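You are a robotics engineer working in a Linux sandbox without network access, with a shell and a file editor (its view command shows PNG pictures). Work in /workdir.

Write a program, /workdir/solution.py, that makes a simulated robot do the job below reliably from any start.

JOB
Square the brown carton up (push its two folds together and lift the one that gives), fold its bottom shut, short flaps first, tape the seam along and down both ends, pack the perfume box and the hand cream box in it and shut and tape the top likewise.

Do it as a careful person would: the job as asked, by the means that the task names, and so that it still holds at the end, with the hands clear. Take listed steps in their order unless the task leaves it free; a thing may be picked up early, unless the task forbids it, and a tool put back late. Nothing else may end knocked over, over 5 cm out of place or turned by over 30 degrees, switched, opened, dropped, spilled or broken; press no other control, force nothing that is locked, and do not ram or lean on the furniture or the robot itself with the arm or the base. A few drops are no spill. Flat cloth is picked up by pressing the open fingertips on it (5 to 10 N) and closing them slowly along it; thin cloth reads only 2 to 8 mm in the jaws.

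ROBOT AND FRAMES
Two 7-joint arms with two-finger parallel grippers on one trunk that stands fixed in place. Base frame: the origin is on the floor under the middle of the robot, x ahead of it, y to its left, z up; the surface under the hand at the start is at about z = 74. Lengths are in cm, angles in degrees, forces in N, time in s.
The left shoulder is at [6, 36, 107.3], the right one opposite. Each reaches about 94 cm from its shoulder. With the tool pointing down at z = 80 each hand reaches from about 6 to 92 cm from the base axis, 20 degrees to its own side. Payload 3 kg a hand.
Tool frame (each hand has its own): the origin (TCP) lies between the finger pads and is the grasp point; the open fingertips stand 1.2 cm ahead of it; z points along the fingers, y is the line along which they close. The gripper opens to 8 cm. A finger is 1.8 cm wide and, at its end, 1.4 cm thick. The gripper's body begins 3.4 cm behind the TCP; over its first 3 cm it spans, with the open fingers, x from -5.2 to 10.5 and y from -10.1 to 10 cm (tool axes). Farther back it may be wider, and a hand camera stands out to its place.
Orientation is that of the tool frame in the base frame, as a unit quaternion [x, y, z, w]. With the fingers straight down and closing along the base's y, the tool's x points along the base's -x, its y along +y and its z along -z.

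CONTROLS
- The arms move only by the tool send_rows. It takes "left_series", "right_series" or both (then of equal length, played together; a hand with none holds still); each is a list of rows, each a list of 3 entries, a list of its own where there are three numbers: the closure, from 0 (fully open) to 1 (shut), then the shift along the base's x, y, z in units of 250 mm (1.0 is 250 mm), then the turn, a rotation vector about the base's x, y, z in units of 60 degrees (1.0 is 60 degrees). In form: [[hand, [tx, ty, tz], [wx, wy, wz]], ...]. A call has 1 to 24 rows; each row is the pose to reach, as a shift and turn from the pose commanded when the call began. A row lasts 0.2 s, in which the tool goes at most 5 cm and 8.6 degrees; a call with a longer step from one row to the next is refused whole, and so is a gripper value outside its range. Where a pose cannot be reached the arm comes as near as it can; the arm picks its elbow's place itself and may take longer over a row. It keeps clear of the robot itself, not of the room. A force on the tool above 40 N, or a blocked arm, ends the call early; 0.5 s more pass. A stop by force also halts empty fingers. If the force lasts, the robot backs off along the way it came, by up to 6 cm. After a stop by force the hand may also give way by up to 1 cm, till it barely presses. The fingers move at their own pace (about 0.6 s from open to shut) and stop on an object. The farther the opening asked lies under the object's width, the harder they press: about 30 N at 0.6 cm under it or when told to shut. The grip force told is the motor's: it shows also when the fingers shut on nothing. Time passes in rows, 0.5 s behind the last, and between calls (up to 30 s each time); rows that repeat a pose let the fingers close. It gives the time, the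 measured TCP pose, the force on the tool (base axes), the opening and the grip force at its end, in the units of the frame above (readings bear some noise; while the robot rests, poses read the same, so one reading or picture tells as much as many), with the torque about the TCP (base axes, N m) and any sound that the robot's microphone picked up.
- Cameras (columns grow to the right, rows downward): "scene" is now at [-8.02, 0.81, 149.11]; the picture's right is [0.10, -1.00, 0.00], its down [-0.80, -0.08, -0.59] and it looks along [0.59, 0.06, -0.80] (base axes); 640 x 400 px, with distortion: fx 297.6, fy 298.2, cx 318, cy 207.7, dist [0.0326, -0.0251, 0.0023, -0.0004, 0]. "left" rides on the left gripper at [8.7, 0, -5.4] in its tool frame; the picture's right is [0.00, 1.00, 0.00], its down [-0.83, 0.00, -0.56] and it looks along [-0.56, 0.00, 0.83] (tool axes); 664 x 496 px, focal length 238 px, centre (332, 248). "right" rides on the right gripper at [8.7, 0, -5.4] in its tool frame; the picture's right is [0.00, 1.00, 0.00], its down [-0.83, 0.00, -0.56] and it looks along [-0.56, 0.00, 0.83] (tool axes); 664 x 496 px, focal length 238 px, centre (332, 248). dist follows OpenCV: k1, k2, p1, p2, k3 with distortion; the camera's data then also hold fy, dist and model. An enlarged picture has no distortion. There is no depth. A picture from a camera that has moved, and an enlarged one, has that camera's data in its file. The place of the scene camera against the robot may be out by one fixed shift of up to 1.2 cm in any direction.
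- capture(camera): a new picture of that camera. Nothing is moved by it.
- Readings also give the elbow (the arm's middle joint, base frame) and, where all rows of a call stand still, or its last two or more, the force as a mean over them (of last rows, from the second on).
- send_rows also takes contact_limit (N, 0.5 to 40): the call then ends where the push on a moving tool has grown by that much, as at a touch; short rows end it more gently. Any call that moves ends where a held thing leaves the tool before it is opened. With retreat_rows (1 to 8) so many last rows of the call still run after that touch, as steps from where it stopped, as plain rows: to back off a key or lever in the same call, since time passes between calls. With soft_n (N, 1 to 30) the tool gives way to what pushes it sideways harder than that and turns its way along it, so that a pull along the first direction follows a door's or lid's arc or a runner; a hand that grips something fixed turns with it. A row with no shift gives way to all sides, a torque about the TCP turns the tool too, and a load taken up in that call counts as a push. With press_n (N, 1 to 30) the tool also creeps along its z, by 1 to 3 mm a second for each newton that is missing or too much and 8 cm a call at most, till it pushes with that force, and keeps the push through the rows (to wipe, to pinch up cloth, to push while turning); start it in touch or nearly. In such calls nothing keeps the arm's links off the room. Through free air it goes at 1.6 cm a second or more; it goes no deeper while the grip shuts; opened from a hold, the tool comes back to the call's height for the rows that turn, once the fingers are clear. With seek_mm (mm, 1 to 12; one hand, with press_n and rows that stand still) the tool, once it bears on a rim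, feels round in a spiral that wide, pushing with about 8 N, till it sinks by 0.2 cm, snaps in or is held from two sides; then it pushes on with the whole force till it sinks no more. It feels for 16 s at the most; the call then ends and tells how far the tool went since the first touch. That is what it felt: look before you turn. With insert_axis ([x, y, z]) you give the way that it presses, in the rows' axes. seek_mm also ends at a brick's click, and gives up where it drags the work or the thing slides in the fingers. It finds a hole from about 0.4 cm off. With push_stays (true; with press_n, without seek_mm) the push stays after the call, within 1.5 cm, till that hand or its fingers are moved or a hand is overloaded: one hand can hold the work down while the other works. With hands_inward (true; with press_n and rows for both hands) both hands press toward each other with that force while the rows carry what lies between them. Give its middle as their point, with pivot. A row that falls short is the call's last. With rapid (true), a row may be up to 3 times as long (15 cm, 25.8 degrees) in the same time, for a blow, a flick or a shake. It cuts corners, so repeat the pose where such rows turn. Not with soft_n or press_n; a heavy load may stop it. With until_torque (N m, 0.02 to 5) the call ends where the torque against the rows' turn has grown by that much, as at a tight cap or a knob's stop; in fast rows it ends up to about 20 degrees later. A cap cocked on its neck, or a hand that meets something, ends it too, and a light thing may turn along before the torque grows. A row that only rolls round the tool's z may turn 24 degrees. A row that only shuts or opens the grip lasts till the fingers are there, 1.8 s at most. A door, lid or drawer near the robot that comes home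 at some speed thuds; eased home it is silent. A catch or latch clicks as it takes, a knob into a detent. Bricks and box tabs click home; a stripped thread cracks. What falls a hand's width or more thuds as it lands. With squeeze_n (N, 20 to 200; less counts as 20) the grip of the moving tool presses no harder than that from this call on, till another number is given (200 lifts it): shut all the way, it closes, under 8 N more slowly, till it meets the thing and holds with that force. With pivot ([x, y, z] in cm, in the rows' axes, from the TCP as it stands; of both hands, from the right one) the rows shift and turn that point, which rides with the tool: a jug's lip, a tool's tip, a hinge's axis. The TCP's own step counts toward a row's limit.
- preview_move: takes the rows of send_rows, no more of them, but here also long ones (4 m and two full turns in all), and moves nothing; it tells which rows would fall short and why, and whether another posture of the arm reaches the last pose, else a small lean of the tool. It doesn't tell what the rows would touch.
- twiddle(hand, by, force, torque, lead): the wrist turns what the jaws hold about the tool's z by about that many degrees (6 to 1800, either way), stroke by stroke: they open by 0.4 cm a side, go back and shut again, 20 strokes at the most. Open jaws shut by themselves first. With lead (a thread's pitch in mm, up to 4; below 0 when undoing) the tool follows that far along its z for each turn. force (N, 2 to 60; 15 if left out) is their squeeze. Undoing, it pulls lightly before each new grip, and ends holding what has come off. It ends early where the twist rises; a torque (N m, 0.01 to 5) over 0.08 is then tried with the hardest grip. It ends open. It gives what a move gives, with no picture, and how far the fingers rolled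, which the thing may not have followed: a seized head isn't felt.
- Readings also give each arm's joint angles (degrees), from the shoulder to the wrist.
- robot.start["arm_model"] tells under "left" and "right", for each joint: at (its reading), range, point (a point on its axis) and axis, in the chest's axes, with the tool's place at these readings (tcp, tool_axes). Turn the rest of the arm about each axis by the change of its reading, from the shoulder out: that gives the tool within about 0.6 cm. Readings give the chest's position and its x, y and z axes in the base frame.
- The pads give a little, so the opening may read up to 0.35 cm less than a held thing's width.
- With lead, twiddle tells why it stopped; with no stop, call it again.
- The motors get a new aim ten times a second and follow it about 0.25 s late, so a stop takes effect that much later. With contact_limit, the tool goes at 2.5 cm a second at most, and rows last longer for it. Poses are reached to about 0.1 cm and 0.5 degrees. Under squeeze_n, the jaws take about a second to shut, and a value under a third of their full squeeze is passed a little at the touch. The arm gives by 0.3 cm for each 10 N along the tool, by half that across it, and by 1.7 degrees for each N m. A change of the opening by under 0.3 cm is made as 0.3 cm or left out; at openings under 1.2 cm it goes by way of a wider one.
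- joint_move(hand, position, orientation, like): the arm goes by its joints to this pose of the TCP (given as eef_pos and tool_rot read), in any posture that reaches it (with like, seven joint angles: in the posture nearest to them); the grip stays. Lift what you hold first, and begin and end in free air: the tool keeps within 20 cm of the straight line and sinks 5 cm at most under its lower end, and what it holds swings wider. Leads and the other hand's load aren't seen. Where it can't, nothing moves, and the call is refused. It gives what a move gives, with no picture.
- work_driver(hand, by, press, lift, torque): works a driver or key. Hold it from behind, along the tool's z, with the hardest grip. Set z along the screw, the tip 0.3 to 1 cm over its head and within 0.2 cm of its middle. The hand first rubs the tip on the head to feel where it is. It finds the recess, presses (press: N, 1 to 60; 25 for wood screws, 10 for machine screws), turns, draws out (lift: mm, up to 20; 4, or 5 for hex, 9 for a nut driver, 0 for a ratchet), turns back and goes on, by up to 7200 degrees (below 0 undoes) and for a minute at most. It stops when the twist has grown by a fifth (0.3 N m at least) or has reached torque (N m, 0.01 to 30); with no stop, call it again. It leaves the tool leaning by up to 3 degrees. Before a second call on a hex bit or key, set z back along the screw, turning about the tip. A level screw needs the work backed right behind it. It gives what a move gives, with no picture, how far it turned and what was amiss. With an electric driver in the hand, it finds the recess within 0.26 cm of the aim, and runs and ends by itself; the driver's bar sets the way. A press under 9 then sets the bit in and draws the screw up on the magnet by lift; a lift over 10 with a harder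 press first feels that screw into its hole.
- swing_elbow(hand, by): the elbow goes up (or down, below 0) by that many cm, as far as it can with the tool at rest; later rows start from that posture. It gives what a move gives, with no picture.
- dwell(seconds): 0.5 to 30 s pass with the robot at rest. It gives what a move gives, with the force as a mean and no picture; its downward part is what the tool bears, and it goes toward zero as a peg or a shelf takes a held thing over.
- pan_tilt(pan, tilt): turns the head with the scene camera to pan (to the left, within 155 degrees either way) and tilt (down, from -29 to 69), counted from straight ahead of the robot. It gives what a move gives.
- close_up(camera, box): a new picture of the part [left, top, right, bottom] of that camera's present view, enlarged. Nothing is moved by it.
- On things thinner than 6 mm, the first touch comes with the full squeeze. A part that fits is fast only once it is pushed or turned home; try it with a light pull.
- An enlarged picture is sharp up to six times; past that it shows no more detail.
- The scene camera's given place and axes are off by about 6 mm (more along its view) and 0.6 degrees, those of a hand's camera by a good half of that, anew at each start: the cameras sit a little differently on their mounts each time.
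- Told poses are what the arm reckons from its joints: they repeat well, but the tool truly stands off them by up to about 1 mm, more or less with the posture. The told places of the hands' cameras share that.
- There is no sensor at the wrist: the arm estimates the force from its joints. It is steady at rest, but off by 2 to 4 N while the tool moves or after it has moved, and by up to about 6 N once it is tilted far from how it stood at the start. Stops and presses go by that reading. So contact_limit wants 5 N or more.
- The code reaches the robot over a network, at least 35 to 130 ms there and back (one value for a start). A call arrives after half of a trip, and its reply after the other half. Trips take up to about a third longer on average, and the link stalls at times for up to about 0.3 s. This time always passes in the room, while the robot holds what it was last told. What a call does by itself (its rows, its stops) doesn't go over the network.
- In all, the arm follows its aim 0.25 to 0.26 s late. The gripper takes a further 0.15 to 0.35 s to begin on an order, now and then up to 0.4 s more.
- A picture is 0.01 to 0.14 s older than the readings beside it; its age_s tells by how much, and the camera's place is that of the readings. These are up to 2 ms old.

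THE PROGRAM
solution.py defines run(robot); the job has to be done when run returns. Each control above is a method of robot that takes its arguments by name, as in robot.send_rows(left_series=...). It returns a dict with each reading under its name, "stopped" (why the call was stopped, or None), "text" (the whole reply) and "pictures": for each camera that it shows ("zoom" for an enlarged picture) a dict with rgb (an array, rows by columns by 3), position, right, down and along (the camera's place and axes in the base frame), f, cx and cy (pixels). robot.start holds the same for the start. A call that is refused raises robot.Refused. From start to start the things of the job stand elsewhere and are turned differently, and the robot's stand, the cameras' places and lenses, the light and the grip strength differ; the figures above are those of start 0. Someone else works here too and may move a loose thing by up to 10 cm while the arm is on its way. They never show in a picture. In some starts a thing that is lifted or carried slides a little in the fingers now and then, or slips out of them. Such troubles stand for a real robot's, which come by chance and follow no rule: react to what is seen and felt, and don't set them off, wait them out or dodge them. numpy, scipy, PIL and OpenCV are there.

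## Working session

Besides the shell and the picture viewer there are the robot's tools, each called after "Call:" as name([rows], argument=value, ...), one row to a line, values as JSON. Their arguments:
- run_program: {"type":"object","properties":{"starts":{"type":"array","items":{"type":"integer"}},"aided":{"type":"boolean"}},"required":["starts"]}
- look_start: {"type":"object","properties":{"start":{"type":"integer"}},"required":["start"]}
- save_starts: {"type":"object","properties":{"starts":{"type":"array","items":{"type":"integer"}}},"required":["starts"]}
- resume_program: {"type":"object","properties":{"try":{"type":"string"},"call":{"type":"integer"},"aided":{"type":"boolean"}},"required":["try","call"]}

Start 0 reads:
time: 0.0
left_eef_pos: [60.91, 22.93, 97.79]
left_tool_rot: [0.001, 1.0, 0.0, 0.0]
left_wrist_force: [0.0, 0.0, 0.0]
left_ft_torque: [0.0, 0.0, 0.0]
left_grip_width: 8.0
left_gripper_force: 0.0
left_joint angles: [8.6, 9.1, 4.9, 121.5, -1.1, 49.5, 14.1]
left_elbow: [18.91, 33.29, 137.19]
right_eef_pos: [60.11, -27.36, 101.29]
right_tool_rot: [0.0, 1.0, -0.001, 0.001]
right_wrist_force: [0.0, 0.0, 0.0]
right_ft_torque: [0.0, 0.0, 0.0]
right_grip_width: 8.0
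right_gripper_force: 0.1
right_joint angles: [4.5, 3.7, 4.6, 123.0, -0.4, 53.3, 9.3]
right_elbow: [16.1, -34.48, 138.29]
chest position: [-0.0, 0.0, 107.31]
chest axes: [[1.0, 0.0, 0.0], [0.0, 1.0, 0.0], [0.0, 0.0, 1.0]]
head pan, tilt: [5.5, 53.6]
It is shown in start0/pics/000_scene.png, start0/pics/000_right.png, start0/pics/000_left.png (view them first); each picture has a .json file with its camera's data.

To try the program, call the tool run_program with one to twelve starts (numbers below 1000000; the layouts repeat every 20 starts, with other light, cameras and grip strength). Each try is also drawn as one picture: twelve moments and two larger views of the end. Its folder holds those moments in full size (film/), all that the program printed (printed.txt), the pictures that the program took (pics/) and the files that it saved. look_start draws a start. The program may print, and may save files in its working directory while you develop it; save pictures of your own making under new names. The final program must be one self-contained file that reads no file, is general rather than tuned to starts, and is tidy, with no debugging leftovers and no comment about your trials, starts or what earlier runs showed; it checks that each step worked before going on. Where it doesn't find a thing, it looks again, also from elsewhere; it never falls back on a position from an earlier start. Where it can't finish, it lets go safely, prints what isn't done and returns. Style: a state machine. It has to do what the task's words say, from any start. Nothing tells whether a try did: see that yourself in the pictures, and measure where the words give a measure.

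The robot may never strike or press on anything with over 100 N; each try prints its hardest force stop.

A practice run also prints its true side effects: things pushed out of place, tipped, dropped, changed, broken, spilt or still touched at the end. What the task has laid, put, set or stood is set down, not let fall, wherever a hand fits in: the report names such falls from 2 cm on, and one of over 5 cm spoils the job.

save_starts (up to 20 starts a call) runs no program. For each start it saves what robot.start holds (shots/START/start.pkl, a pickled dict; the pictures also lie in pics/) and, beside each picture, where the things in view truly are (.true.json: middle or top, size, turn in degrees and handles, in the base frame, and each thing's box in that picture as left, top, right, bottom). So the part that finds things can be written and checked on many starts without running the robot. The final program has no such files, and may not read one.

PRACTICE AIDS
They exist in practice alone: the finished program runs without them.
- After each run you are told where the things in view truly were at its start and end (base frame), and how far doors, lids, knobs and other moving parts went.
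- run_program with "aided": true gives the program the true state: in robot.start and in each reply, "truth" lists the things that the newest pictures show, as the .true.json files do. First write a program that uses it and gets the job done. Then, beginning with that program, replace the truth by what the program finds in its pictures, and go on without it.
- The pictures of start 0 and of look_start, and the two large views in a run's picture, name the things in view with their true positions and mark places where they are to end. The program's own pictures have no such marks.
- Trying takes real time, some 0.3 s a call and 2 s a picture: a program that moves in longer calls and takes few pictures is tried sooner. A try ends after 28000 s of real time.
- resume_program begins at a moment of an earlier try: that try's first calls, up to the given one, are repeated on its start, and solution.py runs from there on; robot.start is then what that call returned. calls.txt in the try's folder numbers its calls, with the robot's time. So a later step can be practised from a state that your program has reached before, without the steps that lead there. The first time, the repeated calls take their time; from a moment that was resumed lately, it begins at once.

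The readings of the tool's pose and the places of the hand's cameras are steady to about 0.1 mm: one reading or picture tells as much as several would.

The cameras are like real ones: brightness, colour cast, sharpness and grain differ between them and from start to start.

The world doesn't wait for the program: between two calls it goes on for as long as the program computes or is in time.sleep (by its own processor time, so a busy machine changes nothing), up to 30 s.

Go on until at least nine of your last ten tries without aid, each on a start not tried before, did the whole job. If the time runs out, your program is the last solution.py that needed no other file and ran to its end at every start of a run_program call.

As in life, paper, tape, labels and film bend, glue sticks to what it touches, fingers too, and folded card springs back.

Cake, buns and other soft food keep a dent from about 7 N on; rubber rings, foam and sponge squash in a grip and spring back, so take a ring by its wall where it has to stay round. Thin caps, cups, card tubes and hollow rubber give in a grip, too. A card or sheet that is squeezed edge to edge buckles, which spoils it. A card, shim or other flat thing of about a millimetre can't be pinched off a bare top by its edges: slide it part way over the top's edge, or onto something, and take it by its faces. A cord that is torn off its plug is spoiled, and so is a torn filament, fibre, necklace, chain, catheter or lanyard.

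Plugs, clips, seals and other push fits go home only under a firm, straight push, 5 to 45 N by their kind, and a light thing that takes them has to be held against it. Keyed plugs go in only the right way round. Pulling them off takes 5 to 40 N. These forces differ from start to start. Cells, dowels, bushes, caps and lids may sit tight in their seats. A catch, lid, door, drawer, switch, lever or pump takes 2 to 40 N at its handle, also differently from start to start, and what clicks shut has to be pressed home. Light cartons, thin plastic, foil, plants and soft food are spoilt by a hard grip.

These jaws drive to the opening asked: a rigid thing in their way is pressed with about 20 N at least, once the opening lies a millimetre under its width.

```bash
cd /workdir; ls -laR . | head -50; cat start0/pics/*.json; nproc; free -g; python3 --version
```

```text
.:
total 16
drwxr-xr-x  4 agent agent 4096 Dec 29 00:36 .
drwxr-xr-x 22 root  root  4096 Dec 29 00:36 ..
drwxr-xr-x  2 agent agent 4096 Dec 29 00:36 pics
drwxr-xr-x  3 agent agent 4096 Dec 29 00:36 start0

./pics:
total 8
drwxr-xr-x 2 agent agent 4096 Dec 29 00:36 .
drwxr-xr-x 4 agent agent 4096 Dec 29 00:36 ..

./start0:
total 12
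drwxr-xr-x 3 agent agent 4096 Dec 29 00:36 .
drwxr-xr-x 4 agent agent 4096 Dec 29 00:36 ..
drwxr-xr-x 2 agent agent 4096 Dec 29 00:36 pics

./start0/pics:
total 1212
drwxr-xr-x 2 agent agent   4096 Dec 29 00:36 .
drwxr-xr-x 3 agent agent   4096 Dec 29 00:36 ..
-rw-r--r-- 1 agent agent    193 Jan  1  1970 000_left.json
-rw-r--r-- 1 agent agent 453776 Jan  1  1970 000_left.png
-rw-r--r-- 1 agent agent    195 Jan  1  1970 000_right.json
-rw-r--r-- 1 agent agent 440314 Jan  1  1970 000_right.png
-rw-r--r-- 1 agent agent    273 Jan  1  1970 000_scene.json
-rw-r--r-- 1 agent agent 320273 Jan  1  1970 000_scene.png
{"position": [52.26, 22.87, 103.09], "right": [0.0015, 1.0, 0.0008], "down": [0.8273, -0.0018, 0.5618], "along": [0.5618, -0.0002, -0.8273], "f": 238.4, "cx": 332.0, "cy": 248.0, "age_s": 0.04}{"position": [51.45, -27.46, 106.56], "right": [0.0002, 1.0, -0.0005], "down": [0.8262, 0.0001, 0.5634], "along": [0.5634, -0.0006, -0.8262], "f": 238.4, "cx": 332.0, "cy": 248.0, "age_s": 0.025}{"position": [-8.02, 0.81, 149.11], "right": [0.0963, -0.9954, 0.0], "down": [-0.8009, -0.0775, -0.5937], "along": [0.591, 0.0572, -0.8047], "f": 297.6, "cx": 318.0, "cy": 207.7, "fy": 298.2, "dist": [0.0326, -0.0251, 0.0023, -0.0004, 0], "model": "radial", "age_s": 0.032}2
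               total        used        free      shared  buff/cache   available
Mem:               3           0           3           0           0           3
Swap:              0           0           0
Python 3.13.15
```

View /workdir/start0/pics/000_scene.png

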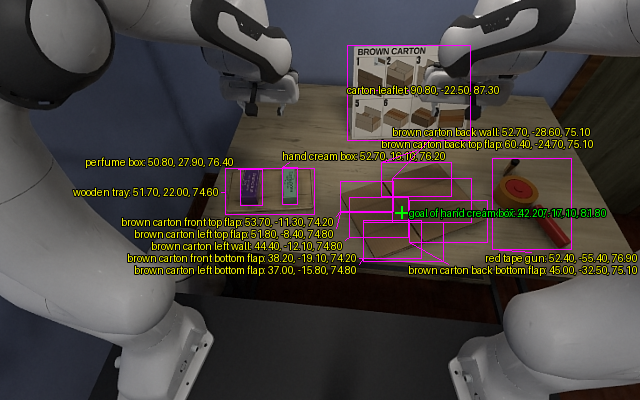

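View /workdir/start0/pics/000_right.png

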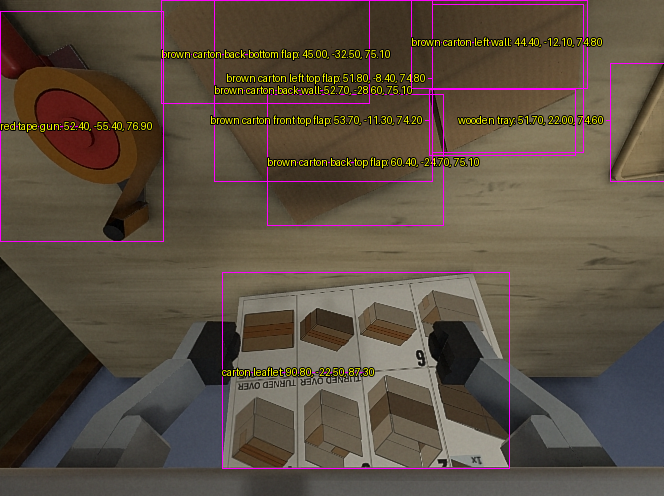

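View /workdir/start0/pics/000_left.png

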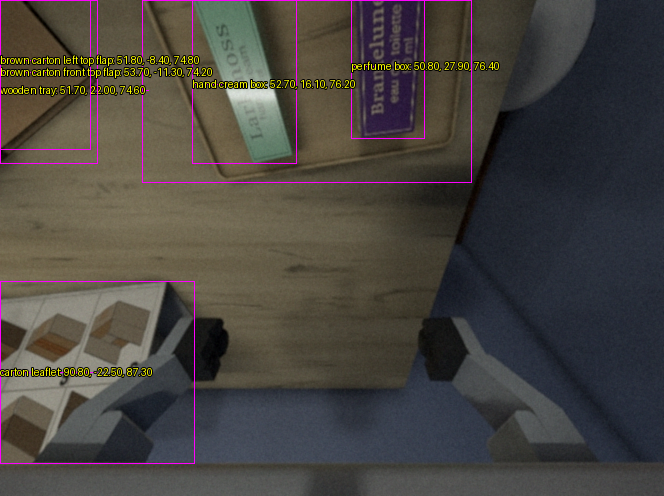

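Call:
save_starts(starts=[0,1,2,3,4,5,6,7,8,9,10,11,12,13,14,15,16,17,18,19])

```text
shots/0: start.pkl, pics/000_scene.true.json, pics/000_right.true.json, pics/000_left.true.json
shots/1: start.pkl, pics/000_scene.true.json, pics/000_right.true.json, pics/000_left.true.json
shots/2: start.pkl, pics/000_scene.true.json, pics/000_right.true.json, pics/000_left.true.json
shots/3: start.pkl, pics/000_scene.true.json, pics/000_right.true.json, pics/000_left.true.json
shots/4: start.pkl, pics/000_scene.true.json, pics/000_right.true.json, pics/000_left.true.json
shots/5: start.pkl, pics/000_scene.true.json, pics/000_right.true.json, pics/000_left.true.json
shots/6: start.pkl, pics/000_scene.true.json, pics/000_right.true.json, pics/000_left.true.json
shots/7: start.pkl, pics/000_scene.true.json, pics/000_right.true.json, pics/000_left.true.json
shots/8: start.pkl, pics/000_scene.true.json, pics/000_right.true.json, pics/000_left.true.json
shots/9: start.pkl, pics/000_scene.true.json, pics/000_right.true.json, pics/000_left.true.json
shots/10: start.pkl, pics/000_scene.true.json, pics/000_right.true.json, pics/000_left.true.json
shots/11: start.pkl, pics/000_scene.true.json, pics/000_right.true.json, pics/000_left.true.json
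shots/12: start.pkl, pics/000_scene.true.json, pics/000_right.true.json, pics/000_left.true.json
shots/13: start.pkl, pics/000_scene.true.json, pics/000_right.true.json, pics/000_left.true.json
shots/14: start.pkl, pics/000_scene.true.json, pics/000_right.true.json, pics/000_left.true.json
shots/15: start.pkl, pics/000_scene.true.json, pics/000_right.true.json, pics/000_left.true.json
shots/16: start.pkl, pics/000_scene.true.json, pics/000_right.true.json, pics/000_left.true.json
shots/17: start.pkl, pics/000_scene.true.json, pics/000_right.true.json, pics/000_left.true.json
shots/18: start.pkl, pics/000_scene.true.json, pics/000_right.true.json, pics/000_left.true.json
shots/19: start.pkl, pics/000_scene.true.json, pics/000_right.true.json, pics/000_left.true.json
```

Call:
look_start(start=1)

```text
time: 0.0
left_eef_pos: [51.58, 25.82, 103.82]
left_tool_rot: [-0.001, 1.0, 0.0, 0.0]
left_wrist_force: [0.0, 0.0, 0.0]
left_ft_torque: [0.0, 0.0, 0.0]
left_grip_width: 8.02
left_gripper_force: 0.0
left_joint angles: [6.8, -11.6, 5.6, 136.7, 1.4, 54.8, 11.6]
left_elbow: [7.59, 34.99, 139.91]
right_eef_pos: [58.15, -28.69, 102.77]
right_tool_rot: [0.0, 1.0, 0.0, 0.0]
right_wrist_force: [0.0, 0.0, 0.0]
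right_ft_torque: [0.0, 0.0, 0.0]
right_grip_width: 8.02
right_gripper_force: 0.0
right_joint angles: [5.3, -0.8, 2.6, 126.3, 0.1, 54.5, 7.9]
right_elbow: [13.7, -34.89, 139.01]
chest position: [-0.01, 0.0, 107.3]
chest axes: [[1.0, 0.0, 0.0], [0.0, 1.0, 0.0], [0.0, 0.0, 1.0]]
head pan, tilt: [4.0, 43.7]
pictures: runs/002_start1/pics/000_scene.png, runs/002_start1/pics/000_right.png, runs/002_start1/pics/000_left.png
```

```bash
cd /workdir; cat shots/0/pics/000_scene.true.json; echo; python3 -c "
import pickle
d=pickle.load(open('shots/0/start.pkl','rb'))
for k,v in d.items():
    if k=='pictures':
        for c,p in v.items(): print(c,{a:(b.shape if a=='rgb' else b) for a,b in p.items()})
    else: print(k,':',v)
"; pip list 2>/dev/null
```

```text
{"time_s": 0.0, "things": [{"name": "perfume box", "centre": [50.8, 27.9, 76.4], "size": [11.5, 5.0, 3.8], "yaw": -174.0, "tilt": 0, "foot_top_z": [74.5, 78.3], "box": [240, 169, 262, 205]}, {"name": "brown carton inside", "top": [42.2, -17.1, 81.8], "size": [20.8, 13.8], "yaw": -63.0}, {"name": "hand cream box", "centre": [52.7, 16.1, 76.2], "size": [12.5, 4.2, 3.4], "yaw": -169.0, "tilt": 0, "foot_top_z": [74.5, 77.9], "box": [282, 167, 297, 204]}, {"name": "wooden tray", "centre": [51.7, 22.0, 74.6], "size": [27.0, 17.0, 1.2], "yaw": -81.0, "tilt": 0, "foot_top_z": [74.0, 75.2], "box": [225, 168, 314, 214]}, {"name": "brown carton back top flap", "centre": [60.4, -24.7, 75.1], "handles": [[63.1, -23.4, 75.1]], "moves": "turns", "axis": [-0.45, 0.89, 0.0], "pivot": [57.0, -26.4, 75.1], "now": 0.0, "shut_open": [90.0, 0.0], "box": [381, 162, 451, 196]}, {"name": "brown carton back wall", "centre": [52.7, -28.6, 75.1], "moves": "turns", "axis": [-0.89, -0.45, 0.0], "pivot": [57.6, -38.4, 74.9], "now": 178.0, "shut_open": [90.0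, 0.0], "box": [392, 178, 471, 222]}, {"name": "brown carton back bottom flap", "centre": [45.0, -32.5, 75.1], "handles": [[43.9, -37.0, 75.1]], "moves": "turns", "axis": [0.45, -0.89, 0.0], "pivot": [48.4, -30.8, 75.1], "now": 0.0, "shut_open": [90.0, 0.0], "box": [409, 200, 487, 242]}, {"name": "brown carton front top flap", "centre": [53.7, -11.3, 74.2], "handles": [[56.3, -10.0, 74.2]], "moves": "turns", "axis": [0.45, -0.89, 0.0], "pivot": [50.3, -13.0, 74.2], "now": 0.0, "shut_open": [90.0, 0.0], "box": [340, 181, 393, 211]}, {"name": "brown carton left top flap", "centre": [51.8, -8.4, 74.8], "handles": [[54.4, -7.0, 74.8]], "moves": "turns", "axis": [-0.45, 0.89, -0.03], "pivot": [48.3, -10.1, 74.8], "now": 0.0, "shut_open": [90.0, 0.0], "box": [340, 181, 392, 212]}, {"name": "brown carton left wall", "centre": [44.4, -12.1, 74.8], "moves": "turns", "axis": [-0.89, -0.45, 0.0], "pivot": [47.8, -18.8, 74.9], "now": 2.0, "shut_open": [90.0, 0.0], "box": [349, 197, 408, 237]}, {"name": "carton leaflet", "centre": [90.8, -22.5, 87.3], "size": [42.0, 19.3, 26.5], "yaw": -82.0, "tilt": 0, "foot_top_z": [74.0, 100.5], "box": [347, 45, 470, 140]}, {"name": "brown carton front bottom flap", "centre": [38.2, -19.1, 74.2], "handles": [[34.0, -17.2, 74.2]], "moves": "turns", "axis": [-0.45, 0.89, 0.0], "pivot": [41.7, -17.4, 74.2], "now": 0.0, "shut_open": [90.0, 0.0], "box": [363, 222, 443, 261]}, {"name": "red tape gun", "centre": [52.4, -55.4, 76.9], "size": [30.7, 12.5, 5.8], "yaw": 18.0, "tilt": 0, "foot_top_z": [74.0, 79.8], "handles": [[44.0, -60.0, 76.9]], "box": [492, 158, 571, 249]}, {"name": "brown carton left bottom flap", "centre": [37.0, -15.8, 74.8], "handles": [[35.4, -19.2, 74.9]], "moves": "turns", "axis": [0.45, -0.89, 0.03], "pivot": [40.4, -14.0, 74.8],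 "now": 0.0, "shut_open": [90.0, 0.0], "box": [363, 220, 421, 258]}]}
stopped : None
text : time: 0.0
left_eef_pos: [60.91, 22.93, 97.79]
left_tool_rot: [0.001, 1.0, 0.0, 0.0]
left_wrist_force: [0.0, 0.0, 0.0]
left_ft_torque: [0.0, 0.0, 0.0]
left_grip_width: 8.0
left_gripper_force: 0.0
left_joint angles: [8.6, 9.1, 4.9, 121.5, -1.1, 49.5, 14.1]
left_elbow: [18.91, 33.29, 137.19]
right_eef_pos: [60.11, -27.36, 101.29]
right_tool_rot: [0.0, 1.0, -0.001, 0.001]
right_wrist_force: [0.0, 0.0, 0.0]
right_ft_torque: [0.0, 0.0, 0.0]
right_grip_width: 8.0
right_gripper_force: 0.1
right_joint angles: [4.5, 3.7, 4.6, 123.0, -0.4, 53.3, 9.3]
right_elbow: [16.1, -34.48, 138.29]
chest position: [-0.0, 0.0, 107.31]
chest axes: [[1.0, 0.0, 0.0], [0.0, 1.0, 0.0], [0.0, 0.0, 1.0]]
head pan, tilt: [5.5, 53.6]
time : 0.0
left_eef_pos : [60.91, 22.93, 97.79]
left_tool_rot : [0.001, 1.0, 0.0, 0.0]
left_wrist_force : [0.0, 0.0, 0.0]
left_ft_torque : [0.0, 0.0, 0.0]
left_grip_width : 8.0
left_gripper_force : 0.0
left_joint angles : [8.6, 9.1, 4.9, 121.5, -1.1, 49.5, 14.1]
left_elbow : [18.91, 33.29, 137.19]
right_eef_pos : [60.11, -27.36, 101.29]
right_tool_rot : [0.0, 1.0, -0.001, 0.001]
right_wrist_force : [0.0, 0.0, 0.0]
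right_ft_torque : [0.0, 0.0, 0.0]
right_grip_width : 8.0
right_gripper_force : 0.1
right_joint angles : [4.5, 3.7, 4.6, 123.0, -0.4, 53.3, 9.3]
right_elbow : [16.1, -34.48, 138.29]
chest position : [-0.0, 0.0, 107.31]
chest axes : [[1.0, 0.0, 0.0], [0.0, 1.0, 0.0], [0.0, 0.0, 1.0]]
head pan, tilt : [5.5, 53.6]
scene {'position': array([ -8.02,   0.81, 149.11]), 'right': array([ 0.0963, -0.9954,  0.    ]), 'down': array([-0.8009, -0.0775, -0.5937]), 'along': array([ 0.591 ,  0.0572, -0.8047]), 'f': 297.6, 'cx': 318.0, 'cy': 207.7, 'fy': 298.2, 'dist': array([ 0.0326, -0.0251,  0.0023, -0.0004,  0.    ]), 'model': 'radial', 'age_s': 0.032, 'rgb': (400, 640, 3)}
right {'position': array([ 51.45, -27.46, 106.56]), 'right': array([ 2.e-04,  1.e+00, -5.e-04]), 'down': array([8.262e-01, 1.000e-04, 5.634e-01]), 'along': array([ 5.634e-01, -6.000e-04, -8.262e-01]), 'f': 238.4, 'cx': 332.0, 'cy': 248.0, 'age_s': 0.025, 'rgb': (496, 664, 3)}
left {'position': array([ 52.26,  22.87, 103.09]), 'right': array([1.5e-03, 1.0e+00, 8.0e-04]), 'down': array([ 0.8273, -0.0018,  0.5618]), 'along': array([ 5.618e-01, -2.000e-04, -8.273e-01]), 'f': 238.4, 'cx': 332.0, 'cy': 248.0, 'age_s': 0.04, 'rgb': (496, 664, 3)}
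arm_model : {'left': {'at': [8.61, 9.1, 4.91, 121.51, -1.07, 49.46, 14.08], 'range': [[-164.0, 164.0], [-99.0, 99.0], [-164.0, 164.0], [6.0, 174.0], [-164.0, 164.0], [-33.0, 179.0], [-209.0, 119.0]], 'point': [[6.0, 36.0, 0.0], [6.0, 36.0, 0.0], [10.94, 35.25, 31.2], [18.86, 33.34, 29.9], [52.39, 25.06, 11.19], [52.39, 25.06, 11.19], [60.92, 22.92, 0.49]], 'axis': [[0.0, 0.0, -1.0], [0.1496, 0.9887, 0.0], [-0.1564, 0.0237, -0.9874], [0.2326, 0.9725, -0.0135], [-0.7366, 0.1852, 0.6504], [0.2444, 0.9697, 0.0007], [0.0004, -0.0008, 1.0]], 'slides': [False, False, False, False, False, False, False], 'tcp': [60.91, 22.93, -9.51], 'tool_axes': [[-1.0, 0.0011, 0.0004], [0.0011, 1.0, 0.0008], [-0.0004, 0.0008, -1.0]]}, 'right': {'at': [4.52, 3.66, 4.58, 123.03, -0.44, 53.26, 9.34], 'range': [[-164.0, 164.0], [-99.0, 99.0], [-164.0, 164.0], [6.0, 174.0], [-164.0, 164.0], [-33.0, 179.0], [-209.0, 119.0]], 'point': [[6.0, -36.0, 0.0], [6.0, -36.0, 0.0], [8.01, -35.84, 31.54], [16.14, -34.54, 31.01], [51.4, -28.81, 14.69], [51.4, -28.81, 14.69], [60.1, -27.38, 4.0]], 'axis': [[0.0, 0.0, 1.0], [-0.0789, 0.9969, 0.0], [0.0636, 0.005, 0.998], [-0.1581, 0.9874, 0.0051], [0.7914, 0.1298, -0.5973], [-0.1627, 0.9867, -0.0011], [0.0013, -0.0009, -1.0]], 'slides': [False, False, False, False, False, False, False], 'tcp': [60.11, -27.39, -6.0], 'tool_axes': [[-1.0, -0.0004, -0.0013], [-0.0004, 1.0, -0.0009], [0.0013, -0.0009, -1.0]]}}
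```

View /workdir/runs/002_start1/pics/000_scene.png

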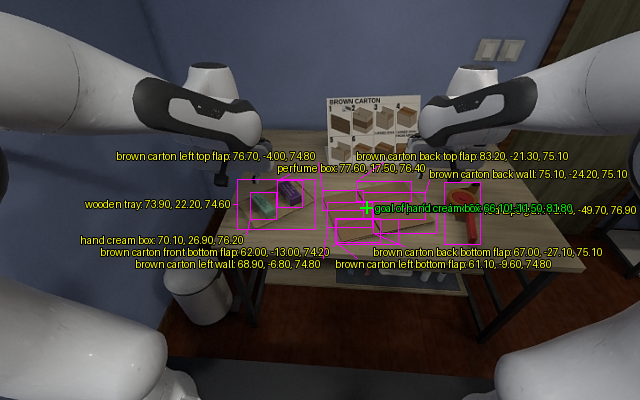

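```bash
cd /workdir; mkdir -p dev; cat > dev/survey.py <<'E'
import json,pickle,numpy as np
from PIL import Image
for s in range(20):
    T={}
    for c in ['scene','left','right']:
        for t in json.load(open(f'shots/{s}/pics/000_{c}.true.json'))['things']: T[t['name']]=t
    d=pickle.load(open(f'shots/{s}/start.pkl','rb'))
    print('---',s,d['head pan, tilt'],d['left_eef_pos'],d['right_eef_pos'], d['chest position'])
    for n in ['brown carton inside','red tape gun','perfume box','hand cream box','wooden tray','carton leaflet']:
        t=T.get(n)
        if t: print('  ',n,t.get('centre',t.get('top')),t['size'],t['yaw'],t.get('handles',''))
    print('   others',[n for n in T if not n.startswith('brown carton') and n not in ['red tape gun','perfume box','hand cream box','wooden tray','carton leaflet']], sorted([n[13:] for n in T if n.startswith('brown carton') and 'wall' in n]))
ims=[Image.fromarray(pickle.load(open(f'shots/{s}/start.pkl','rb'))['pictures']['scene']['rgb']) for s in range(20)]
for k in range(2):
    M=Image.new('RGB',(640*3,400*4))
    for i in range(10): M.paste(ims[k*10+i],((i%3)*640,(i//3)*400))
    M.save(f'dev/m{k}.png')
E
python3 dev/survey.py
```

```text
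--- 0 [5.5, 53.6] [60.91, 22.93, 97.79] [60.11, -27.36, 101.29] [-0.0, 0.0, 107.31]
   brown carton inside [42.2, -17.1, 81.8] [20.8, 13.8] -63.0 
   red tape gun [52.4, -55.4, 76.9] [30.7, 12.5, 5.8] 18.0 [[44.0, -60.0, 76.9]]
   perfume box [50.8, 27.9, 76.4] [11.5, 5.0, 3.8] -174.0 
   hand cream box [52.7, 16.1, 76.2] [12.5, 4.2, 3.4] -169.0 
   wooden tray [51.7, 22.0, 74.6] [27.0, 17.0, 1.2] -81.0 
   carton leaflet [90.8, -22.5, 87.3] [42.0, 19.3, 26.5] -82.0 
   others [] ['back wall', 'left wall']
--- 1 [4.0, 43.7] [51.58, 25.82, 103.82] [58.15, -28.69, 102.77] [-0.01, 0.0, 107.3]
   brown carton inside [66.1, -11.5, 81.8] [20.8, 13.8] -70.0 
   red tape gun [72.1, -49.7, 76.9] [30.7, 12.5, 5.8] -13.0 [[62.6, -49.3, 76.9]]
   perfume box [77.6, 17.5, 76.4] [11.5, 5.0, 3.8] 36.0 
   hand cream box [70.1, 26.9, 76.2] [12.5, 4.2, 3.4] 41.0 
   wooden tray [73.9, 22.2, 74.6] [27.0, 17.0, 1.2] 129.0 
   others [] ['back wall', 'left wall']
--- 2 [-2.0, 45.2] [59.07, 17.09, 102.44] [53.34, -31.27, 104.44] [0.02, -0.01, 107.31]
   brown carton inside [59.0, -16.3, 81.8] [20.8, 13.8] -79.0 
   red tape gun [61.9, -55.1, 76.9] [30.7, 12.5, 5.8] 17.0 [[53.5, -59.5, 76.9]]
   perfume box [76.9, 11.3, 76.4] [11.5, 5.0, 3.8] 52.0 
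   hand cream box [67.2, 18.3, 76.2] [12.5, 4.2, 3.4] 56.0 
   wooden tray [72.1, 14.8, 74.6] [27.0, 17.0, 1.2] 144.0 
   others [] ['back wall', 'left wall']
--- 3 [8.1, 52.7] [56.71, 22.9, 100.67] [57.95, -19.33, 99.91] [0.0, -0.02, 107.31]
   brown carton inside [41.2, -8.5, 81.8] [20.8, 13.8] -90.0 
   red tape gun [47.6, -47.0, 76.9] [30.7, 12.5, 5.8] 0.0 [[38.2, -48.7, 76.9]]
   perfume box [49.5, 28.8, 76.4] [11.5, 5.0, 3.8] -154.0 
   hand cream box [55.3, 18.2, 76.2] [12.5, 4.2, 3.4] -149.0 
   wooden tray [52.4, 23.5, 74.6] [27.0, 17.0, 1.2] -61.0 
   carton leaflet [85.5, -16.0, 87.3] [42.0, 19.3, 26.5] -90.0 
   others [] ['back wall', 'left wall']
--- 4 [8.9, 50.2] [59.54, 25.59, 104.31] [56.19, -24.93, 100.06] [-0.01, -0.0, 107.31]
   brown carton inside [61.3, -13.6, 81.8] [20.8, 13.8] 43.0 
   red tape gun [60.7, -45.3, 76.9] [30.7, 12.5, 5.8] -4.0 [[51.2, -46.4, 76.9]]
   perfume box [55.7, 18.7, 76.4] [11.5, 5.0, 3.8] -45.0 
   hand cream box [63.8, 27.5, 76.2] [12.5, 4.2, 3.4] -40.0 
   wooden tray [59.8, 23.1, 74.6] [27.0, 17.0, 1.2] 47.0 
   others [] ['back wall', 'left wall']
--- 5 [-2.5, 49.9] [61.25, 28.71, 100.71] [51.22, -27.47, 105.76] [-0.01, 0.01, 107.3]
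   brown carton inside [50.1, -13.0, 81.8] [20.8, 13.8] -55.0 
   red tape gun [49.8, -49.7, 76.9] [30.7, 12.5, 5.8] -18.0 [[40.4, -48.5, 76.9]]
   perfume box [47.8, 19.4, 76.4] [11.5, 5.0, 3.8] -108.0 
   hand cream box [59.4, 16.3, 76.2] [12.5, 4.2, 3.4] -103.0 
   wooden tray [53.6, 17.8, 74.6] [27.0, 17.0, 1.2] -15.0 
   others [] ['back wall', 'left wall']
--- 6 [10.0, 52.6] [53.28, 29.44, 104.97] [52.65, -20.84, 102.5] [-0.01, -0.01, 107.29]
   brown carton inside [42.6, -7.6, 81.8] [20.8, 13.8] -107.0 
   red tape gun [50.8, -50.8, 76.9] [30.7, 12.5, 5.8] -3.0 [[41.3, -52.1, 76.9]]
   perfume box [54.6, 26.5, 76.4] [11.5, 5.0, 3.8] 114.0 
   hand cream box [43.8, 21.3, 76.2] [12.5, 4.2, 3.4] 119.0 
   wooden tray [49.2, 23.9, 74.6] [27.0, 17.0, 1.2] -154.0 
   carton leaflet [90.5, -25.0, 87.3] [42.0, 19.3, 26.5] -84.0 
   others [] ['back wall', 'left wall']
--- 7 [13.3, 46.7] [46.98, 34.83, 102.72] [40.68, -5.54, 105.07] [-0.01, 0.01, 107.3]
   brown carton inside [59.6, 1.4, 81.8] [20.8, 13.8] -88.0 
   perfume box [56.4, 26.4, 76.4] [11.5, 5.0, 3.8] -55.0 
   hand cream box [65.9, 33.7, 76.2] [12.5, 4.2, 3.4] -50.0 
   wooden tray [61.2, 30.0, 74.6] [27.0, 17.0, 1.2] 38.0 
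   others [] ['back wall', 'left wall']
--- 8 [3.9, 50.0] [44.63, 30.42, 99.71] [58.48, -12.86, 108.26] [-0.01, -0.01, 107.29]
   brown carton inside [49.0, -1.2, 81.8] [20.8, 13.8] -118.0 
   perfume box [60.3, 23.0, 76.4] [11.5, 5.0, 3.8] 21.0 
   hand cream box [55.5, 34.0, 76.2] [12.5, 4.2, 3.4] 26.0 
   wooden tray [57.9, 28.5, 74.6] [27.0, 17.0, 1.2] 113.0 
   carton leaflet [91.6, -15.6, 87.3] [42.0, 19.3, 26.5] -90.0 
   others [] ['back wall', 'left wall']
--- 9 [2.1, 50.0] [50.95, 25.45, 105.09] [57.88, -27.0, 107.16] [-0.0, -0.01, 107.32]
   brown carton inside [49.0, -11.3, 81.8] [20.8, 13.8] -25.0 
   red tape gun [54.2, -50.5, 76.9] [30.7, 12.5, 5.8] -11.0 [[44.7, -50.4, 76.9]]
   perfume box [58.0, 21.4, 76.4] [11.5, 5.0, 3.8] 85.0 
   hand cream box [46.0, 22.0, 76.2] [12.5, 4.2, 3.4] 90.0 
   wooden tray [52.0, 21.7, 74.6] [27.0, 17.0, 1.2] 177.0 
   others [] ['back wall', 'left wall']
--- 10 [2.9, 48.7] [52.8, 18.15, 105.25] [59.93, -20.51, 105.3] [0.02, 0.0, 107.29]
   brown carton inside [53.3, -12.1, 81.8] [20.8, 13.8] -77.0 
   red tape gun [59.5, -46.2, 76.9] [30.7, 12.5, 5.8] -12.0 [[50.0, -45.8, 76.9]]
   perfume box [54.9, 22.0, 76.4] [11.5, 5.0, 3.8] -129.0 
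   hand cream box [64.5, 14.9, 76.2] [12.5, 4.2, 3.4] -124.0 
   wooden tray [59.7, 18.4, 74.6] [27.0, 17.0, 1.2] -37.0 
   others [] ['back wall', 'left wall']
--- 11 [5.1, 46.5] [47.35, 24.27, 105.95] [51.9, -18.12, 101.16] [0.01, -0.01, 107.31]
   brown carton inside [60.1, -10.9, 81.8] [20.8, 13.8] -70.0 
   red tape gun [60.3, -48.2, 76.9] [30.7, 12.5, 5.8] -23.0 [[51.0, -46.1, 76.9]]
   perfume box [64.1, 25.5, 76.4] [11.5, 5.0, 3.8] 136.0 
   hand cream box [56.2, 16.5, 76.2] [12.5, 4.2, 3.4] 141.0 
   wooden tray [60.2, 21.0, 74.6] [27.0, 17.0, 1.2] -131.0 
   others [] ['back wall', 'left wall']
--- 12 [-4.4, 46.7] [54.58, 21.31, 99.51] [49.11, -25.8, 105.87] [0.0, 0.0, 107.28]
   brown carton inside [59.9, -17.0, 81.8] [20.8, 13.8] -69.0 
   red tape gun [58.6, -55.5, 76.9] [30.7, 12.5, 5.8] 8.0 [[49.6, -58.5, 76.9]]
   perfume box [58.6, 21.3, 76.4] [11.5, 5.0, 3.8] 164.0 
   hand cream box [55.8, 9.6, 76.2] [12.5, 4.2, 3.4] 169.0 
   wooden tray [57.2, 15.5, 74.6] [27.0, 17.0, 1.2] -103.0 
   others [] ['back wall', 'left wall']
--- 13 [0.5, 49.0] [54.96, 18.83, 107.04] [49.0, -20.13, 104.43] [0.01, -0.01, 107.29]
   brown carton inside [46.2, -13.5, 81.8] [20.8, 13.8] -90.0 
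   red tape gun [52.6, -51.9, 76.9] [30.7, 12.5, 5.8] 0.0 [[43.2, -53.7, 76.9]]
   perfume box [50.2, 12.7, 76.4] [11.5, 5.0, 3.8] -65.0 
   hand cream box [60.9, 18.1, 76.2] [12.5, 4.2, 3.4] -61.0 
   wooden tray [55.6, 15.4, 74.6] [27.0, 17.0, 1.2] 27.0 
   others [] ['back wall', 'left wall']
--- 14 [1.7, 48.5] [56.01, 23.63, 98.11] [55.68, -35.02, 104.6] [-0.02, -0.0, 107.3]
   brown carton inside [48.0, -13.9, 81.8] [20.8, 13.8] -84.0 
   red tape gun [52.8, -47.2, 76.9] [30.7, 12.5, 5.8] 16.0 [[44.3, -51.5, 76.9]]
   perfume box [64.6, 18.6, 76.4] [11.5, 5.0, 3.8] 124.0 
   hand cream box [55.0, 11.4, 76.2] [12.5, 4.2, 3.4] 129.0 
   wooden tray [59.8, 15.0, 74.6] [27.0, 17.0, 1.2] -143.0 
   carton leaflet [90.8, -23.7, 87.3] [42.0, 19.3, 26.5] -85.0 
   others [] ['back wall', 'left wall']
--- 15 [5.3, 50.5] [51.36, 28.01, 107.77] [54.82, -12.17, 97.53] [-0.01, -0.01, 107.29]
   brown carton inside [49.2, -4.1, 81.8] [20.8, 13.8] 3.0 
   red tape gun [44.9, -42.4, 76.9] [30.7, 12.5, 5.8] -11.0 [[35.4, -42.3, 76.9]]
   perfume box [65.0, 25.0, 76.4] [11.5, 5.0, 3.8] 89.0 
   hand cream box [53.0, 24.7, 76.2] [12.5, 4.2, 3.4] 93.0 
   wooden tray [59.0, 24.8, 74.6] [27.0, 17.0, 1.2] -179.0 
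   carton leaflet [85.7, -20.1, 87.3] [42.0, 19.3, 26.5] -97.0 
   others [] ['back wall', 'left wall']
--- 16 [0.3, 50.2] [50.5, 18.32, 108.25] [58.46, -27.55, 107.8] [-0.02, -0.01, 107.33]
   brown carton inside [49.8, -15.6, 81.8] [20.8, 13.8] -44.0 
   red tape gun [55.6, -51.2, 76.9] [30.7, 12.5, 5.8] -7.0 [[46.2, -51.8, 76.9]]
   perfume box [49.8, 27.6, 76.4] [11.5, 5.0, 3.8] -162.0 
   hand cream box [54.0, 16.4, 76.2] [12.5, 4.2, 3.4] -157.0 
   wooden tray [51.9, 22.0, 74.6] [27.0, 17.0, 1.2] -69.0 
   others [] ['back wall', 'left wall']
--- 17 [3.0, 49.8] [44.87, 27.24, 106.98] [63.08, -18.24, 98.19] [-0.01, 0.0, 107.29]
   brown carton inside [50.5, -6.2, 81.8] [20.8, 13.8] -72.0 
   red tape gun [49.5, -48.6, 76.9] [30.7, 12.5, 5.8] -5.0 [[40.1, -49.5, 76.9]]
   perfume box [55.3, 22.3, 76.4] [11.5, 5.0, 3.8] -49.0 
   hand cream box [64.0, 30.5, 76.2] [12.5, 4.2, 3.4] -44.0 
   wooden tray [59.7, 26.4, 74.6] [27.0, 17.0, 1.2] 43.0 
   carton leaflet [90.8, -17.3, 87.3] [42.0, 19.3, 26.5] -95.0 
   others [] ['back wall', 'left wall']
--- 18 [-5.6, 53.6] [50.36, 23.08, 107.71] [57.59, -31.94, 105.15] [-0.01, 0.01, 107.29]
   brown carton inside [40.0, -15.6, 81.8] [20.8, 13.8] -107.0 
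   red tape gun [45.5, -54.6, 76.9] [30.7, 12.5, 5.8] -17.0 [[36.1, -53.6, 76.9]]
   perfume box [52.4, 25.9, 76.4] [11.5, 5.0, 3.8] -126.0 
   hand cream box [62.4, 19.3, 76.2] [12.5, 4.2, 3.4] -121.0 
   wooden tray [57.4, 22.6, 74.6] [27.0, 17.0, 1.2] -34.0 
   carton leaflet [85.5, -28.8, 87.3] [42.0, 19.3, 26.5] -88.0 
   others [] ['back wall', 'left wall']
--- 19 [6.4, 50.6] [55.2, 20.51, 106.88] [50.56, -18.78, 106.11] [0.01, -0.01, 107.31]
   brown carton inside [48.6, -15.8, 81.8] [20.8, 13.8] -71.0 
   perfume box [53.5, 26.1, 76.4] [11.5, 5.0, 3.8] -136.0 
   hand cream box [62.2, 17.8, 76.2] [12.5, 4.2, 3.4] -131.0 
   wooden tray [57.8, 21.9, 74.6] [27.0, 17.0, 1.2] -43.0 
   others [] ['back wall', 'left wall']
```

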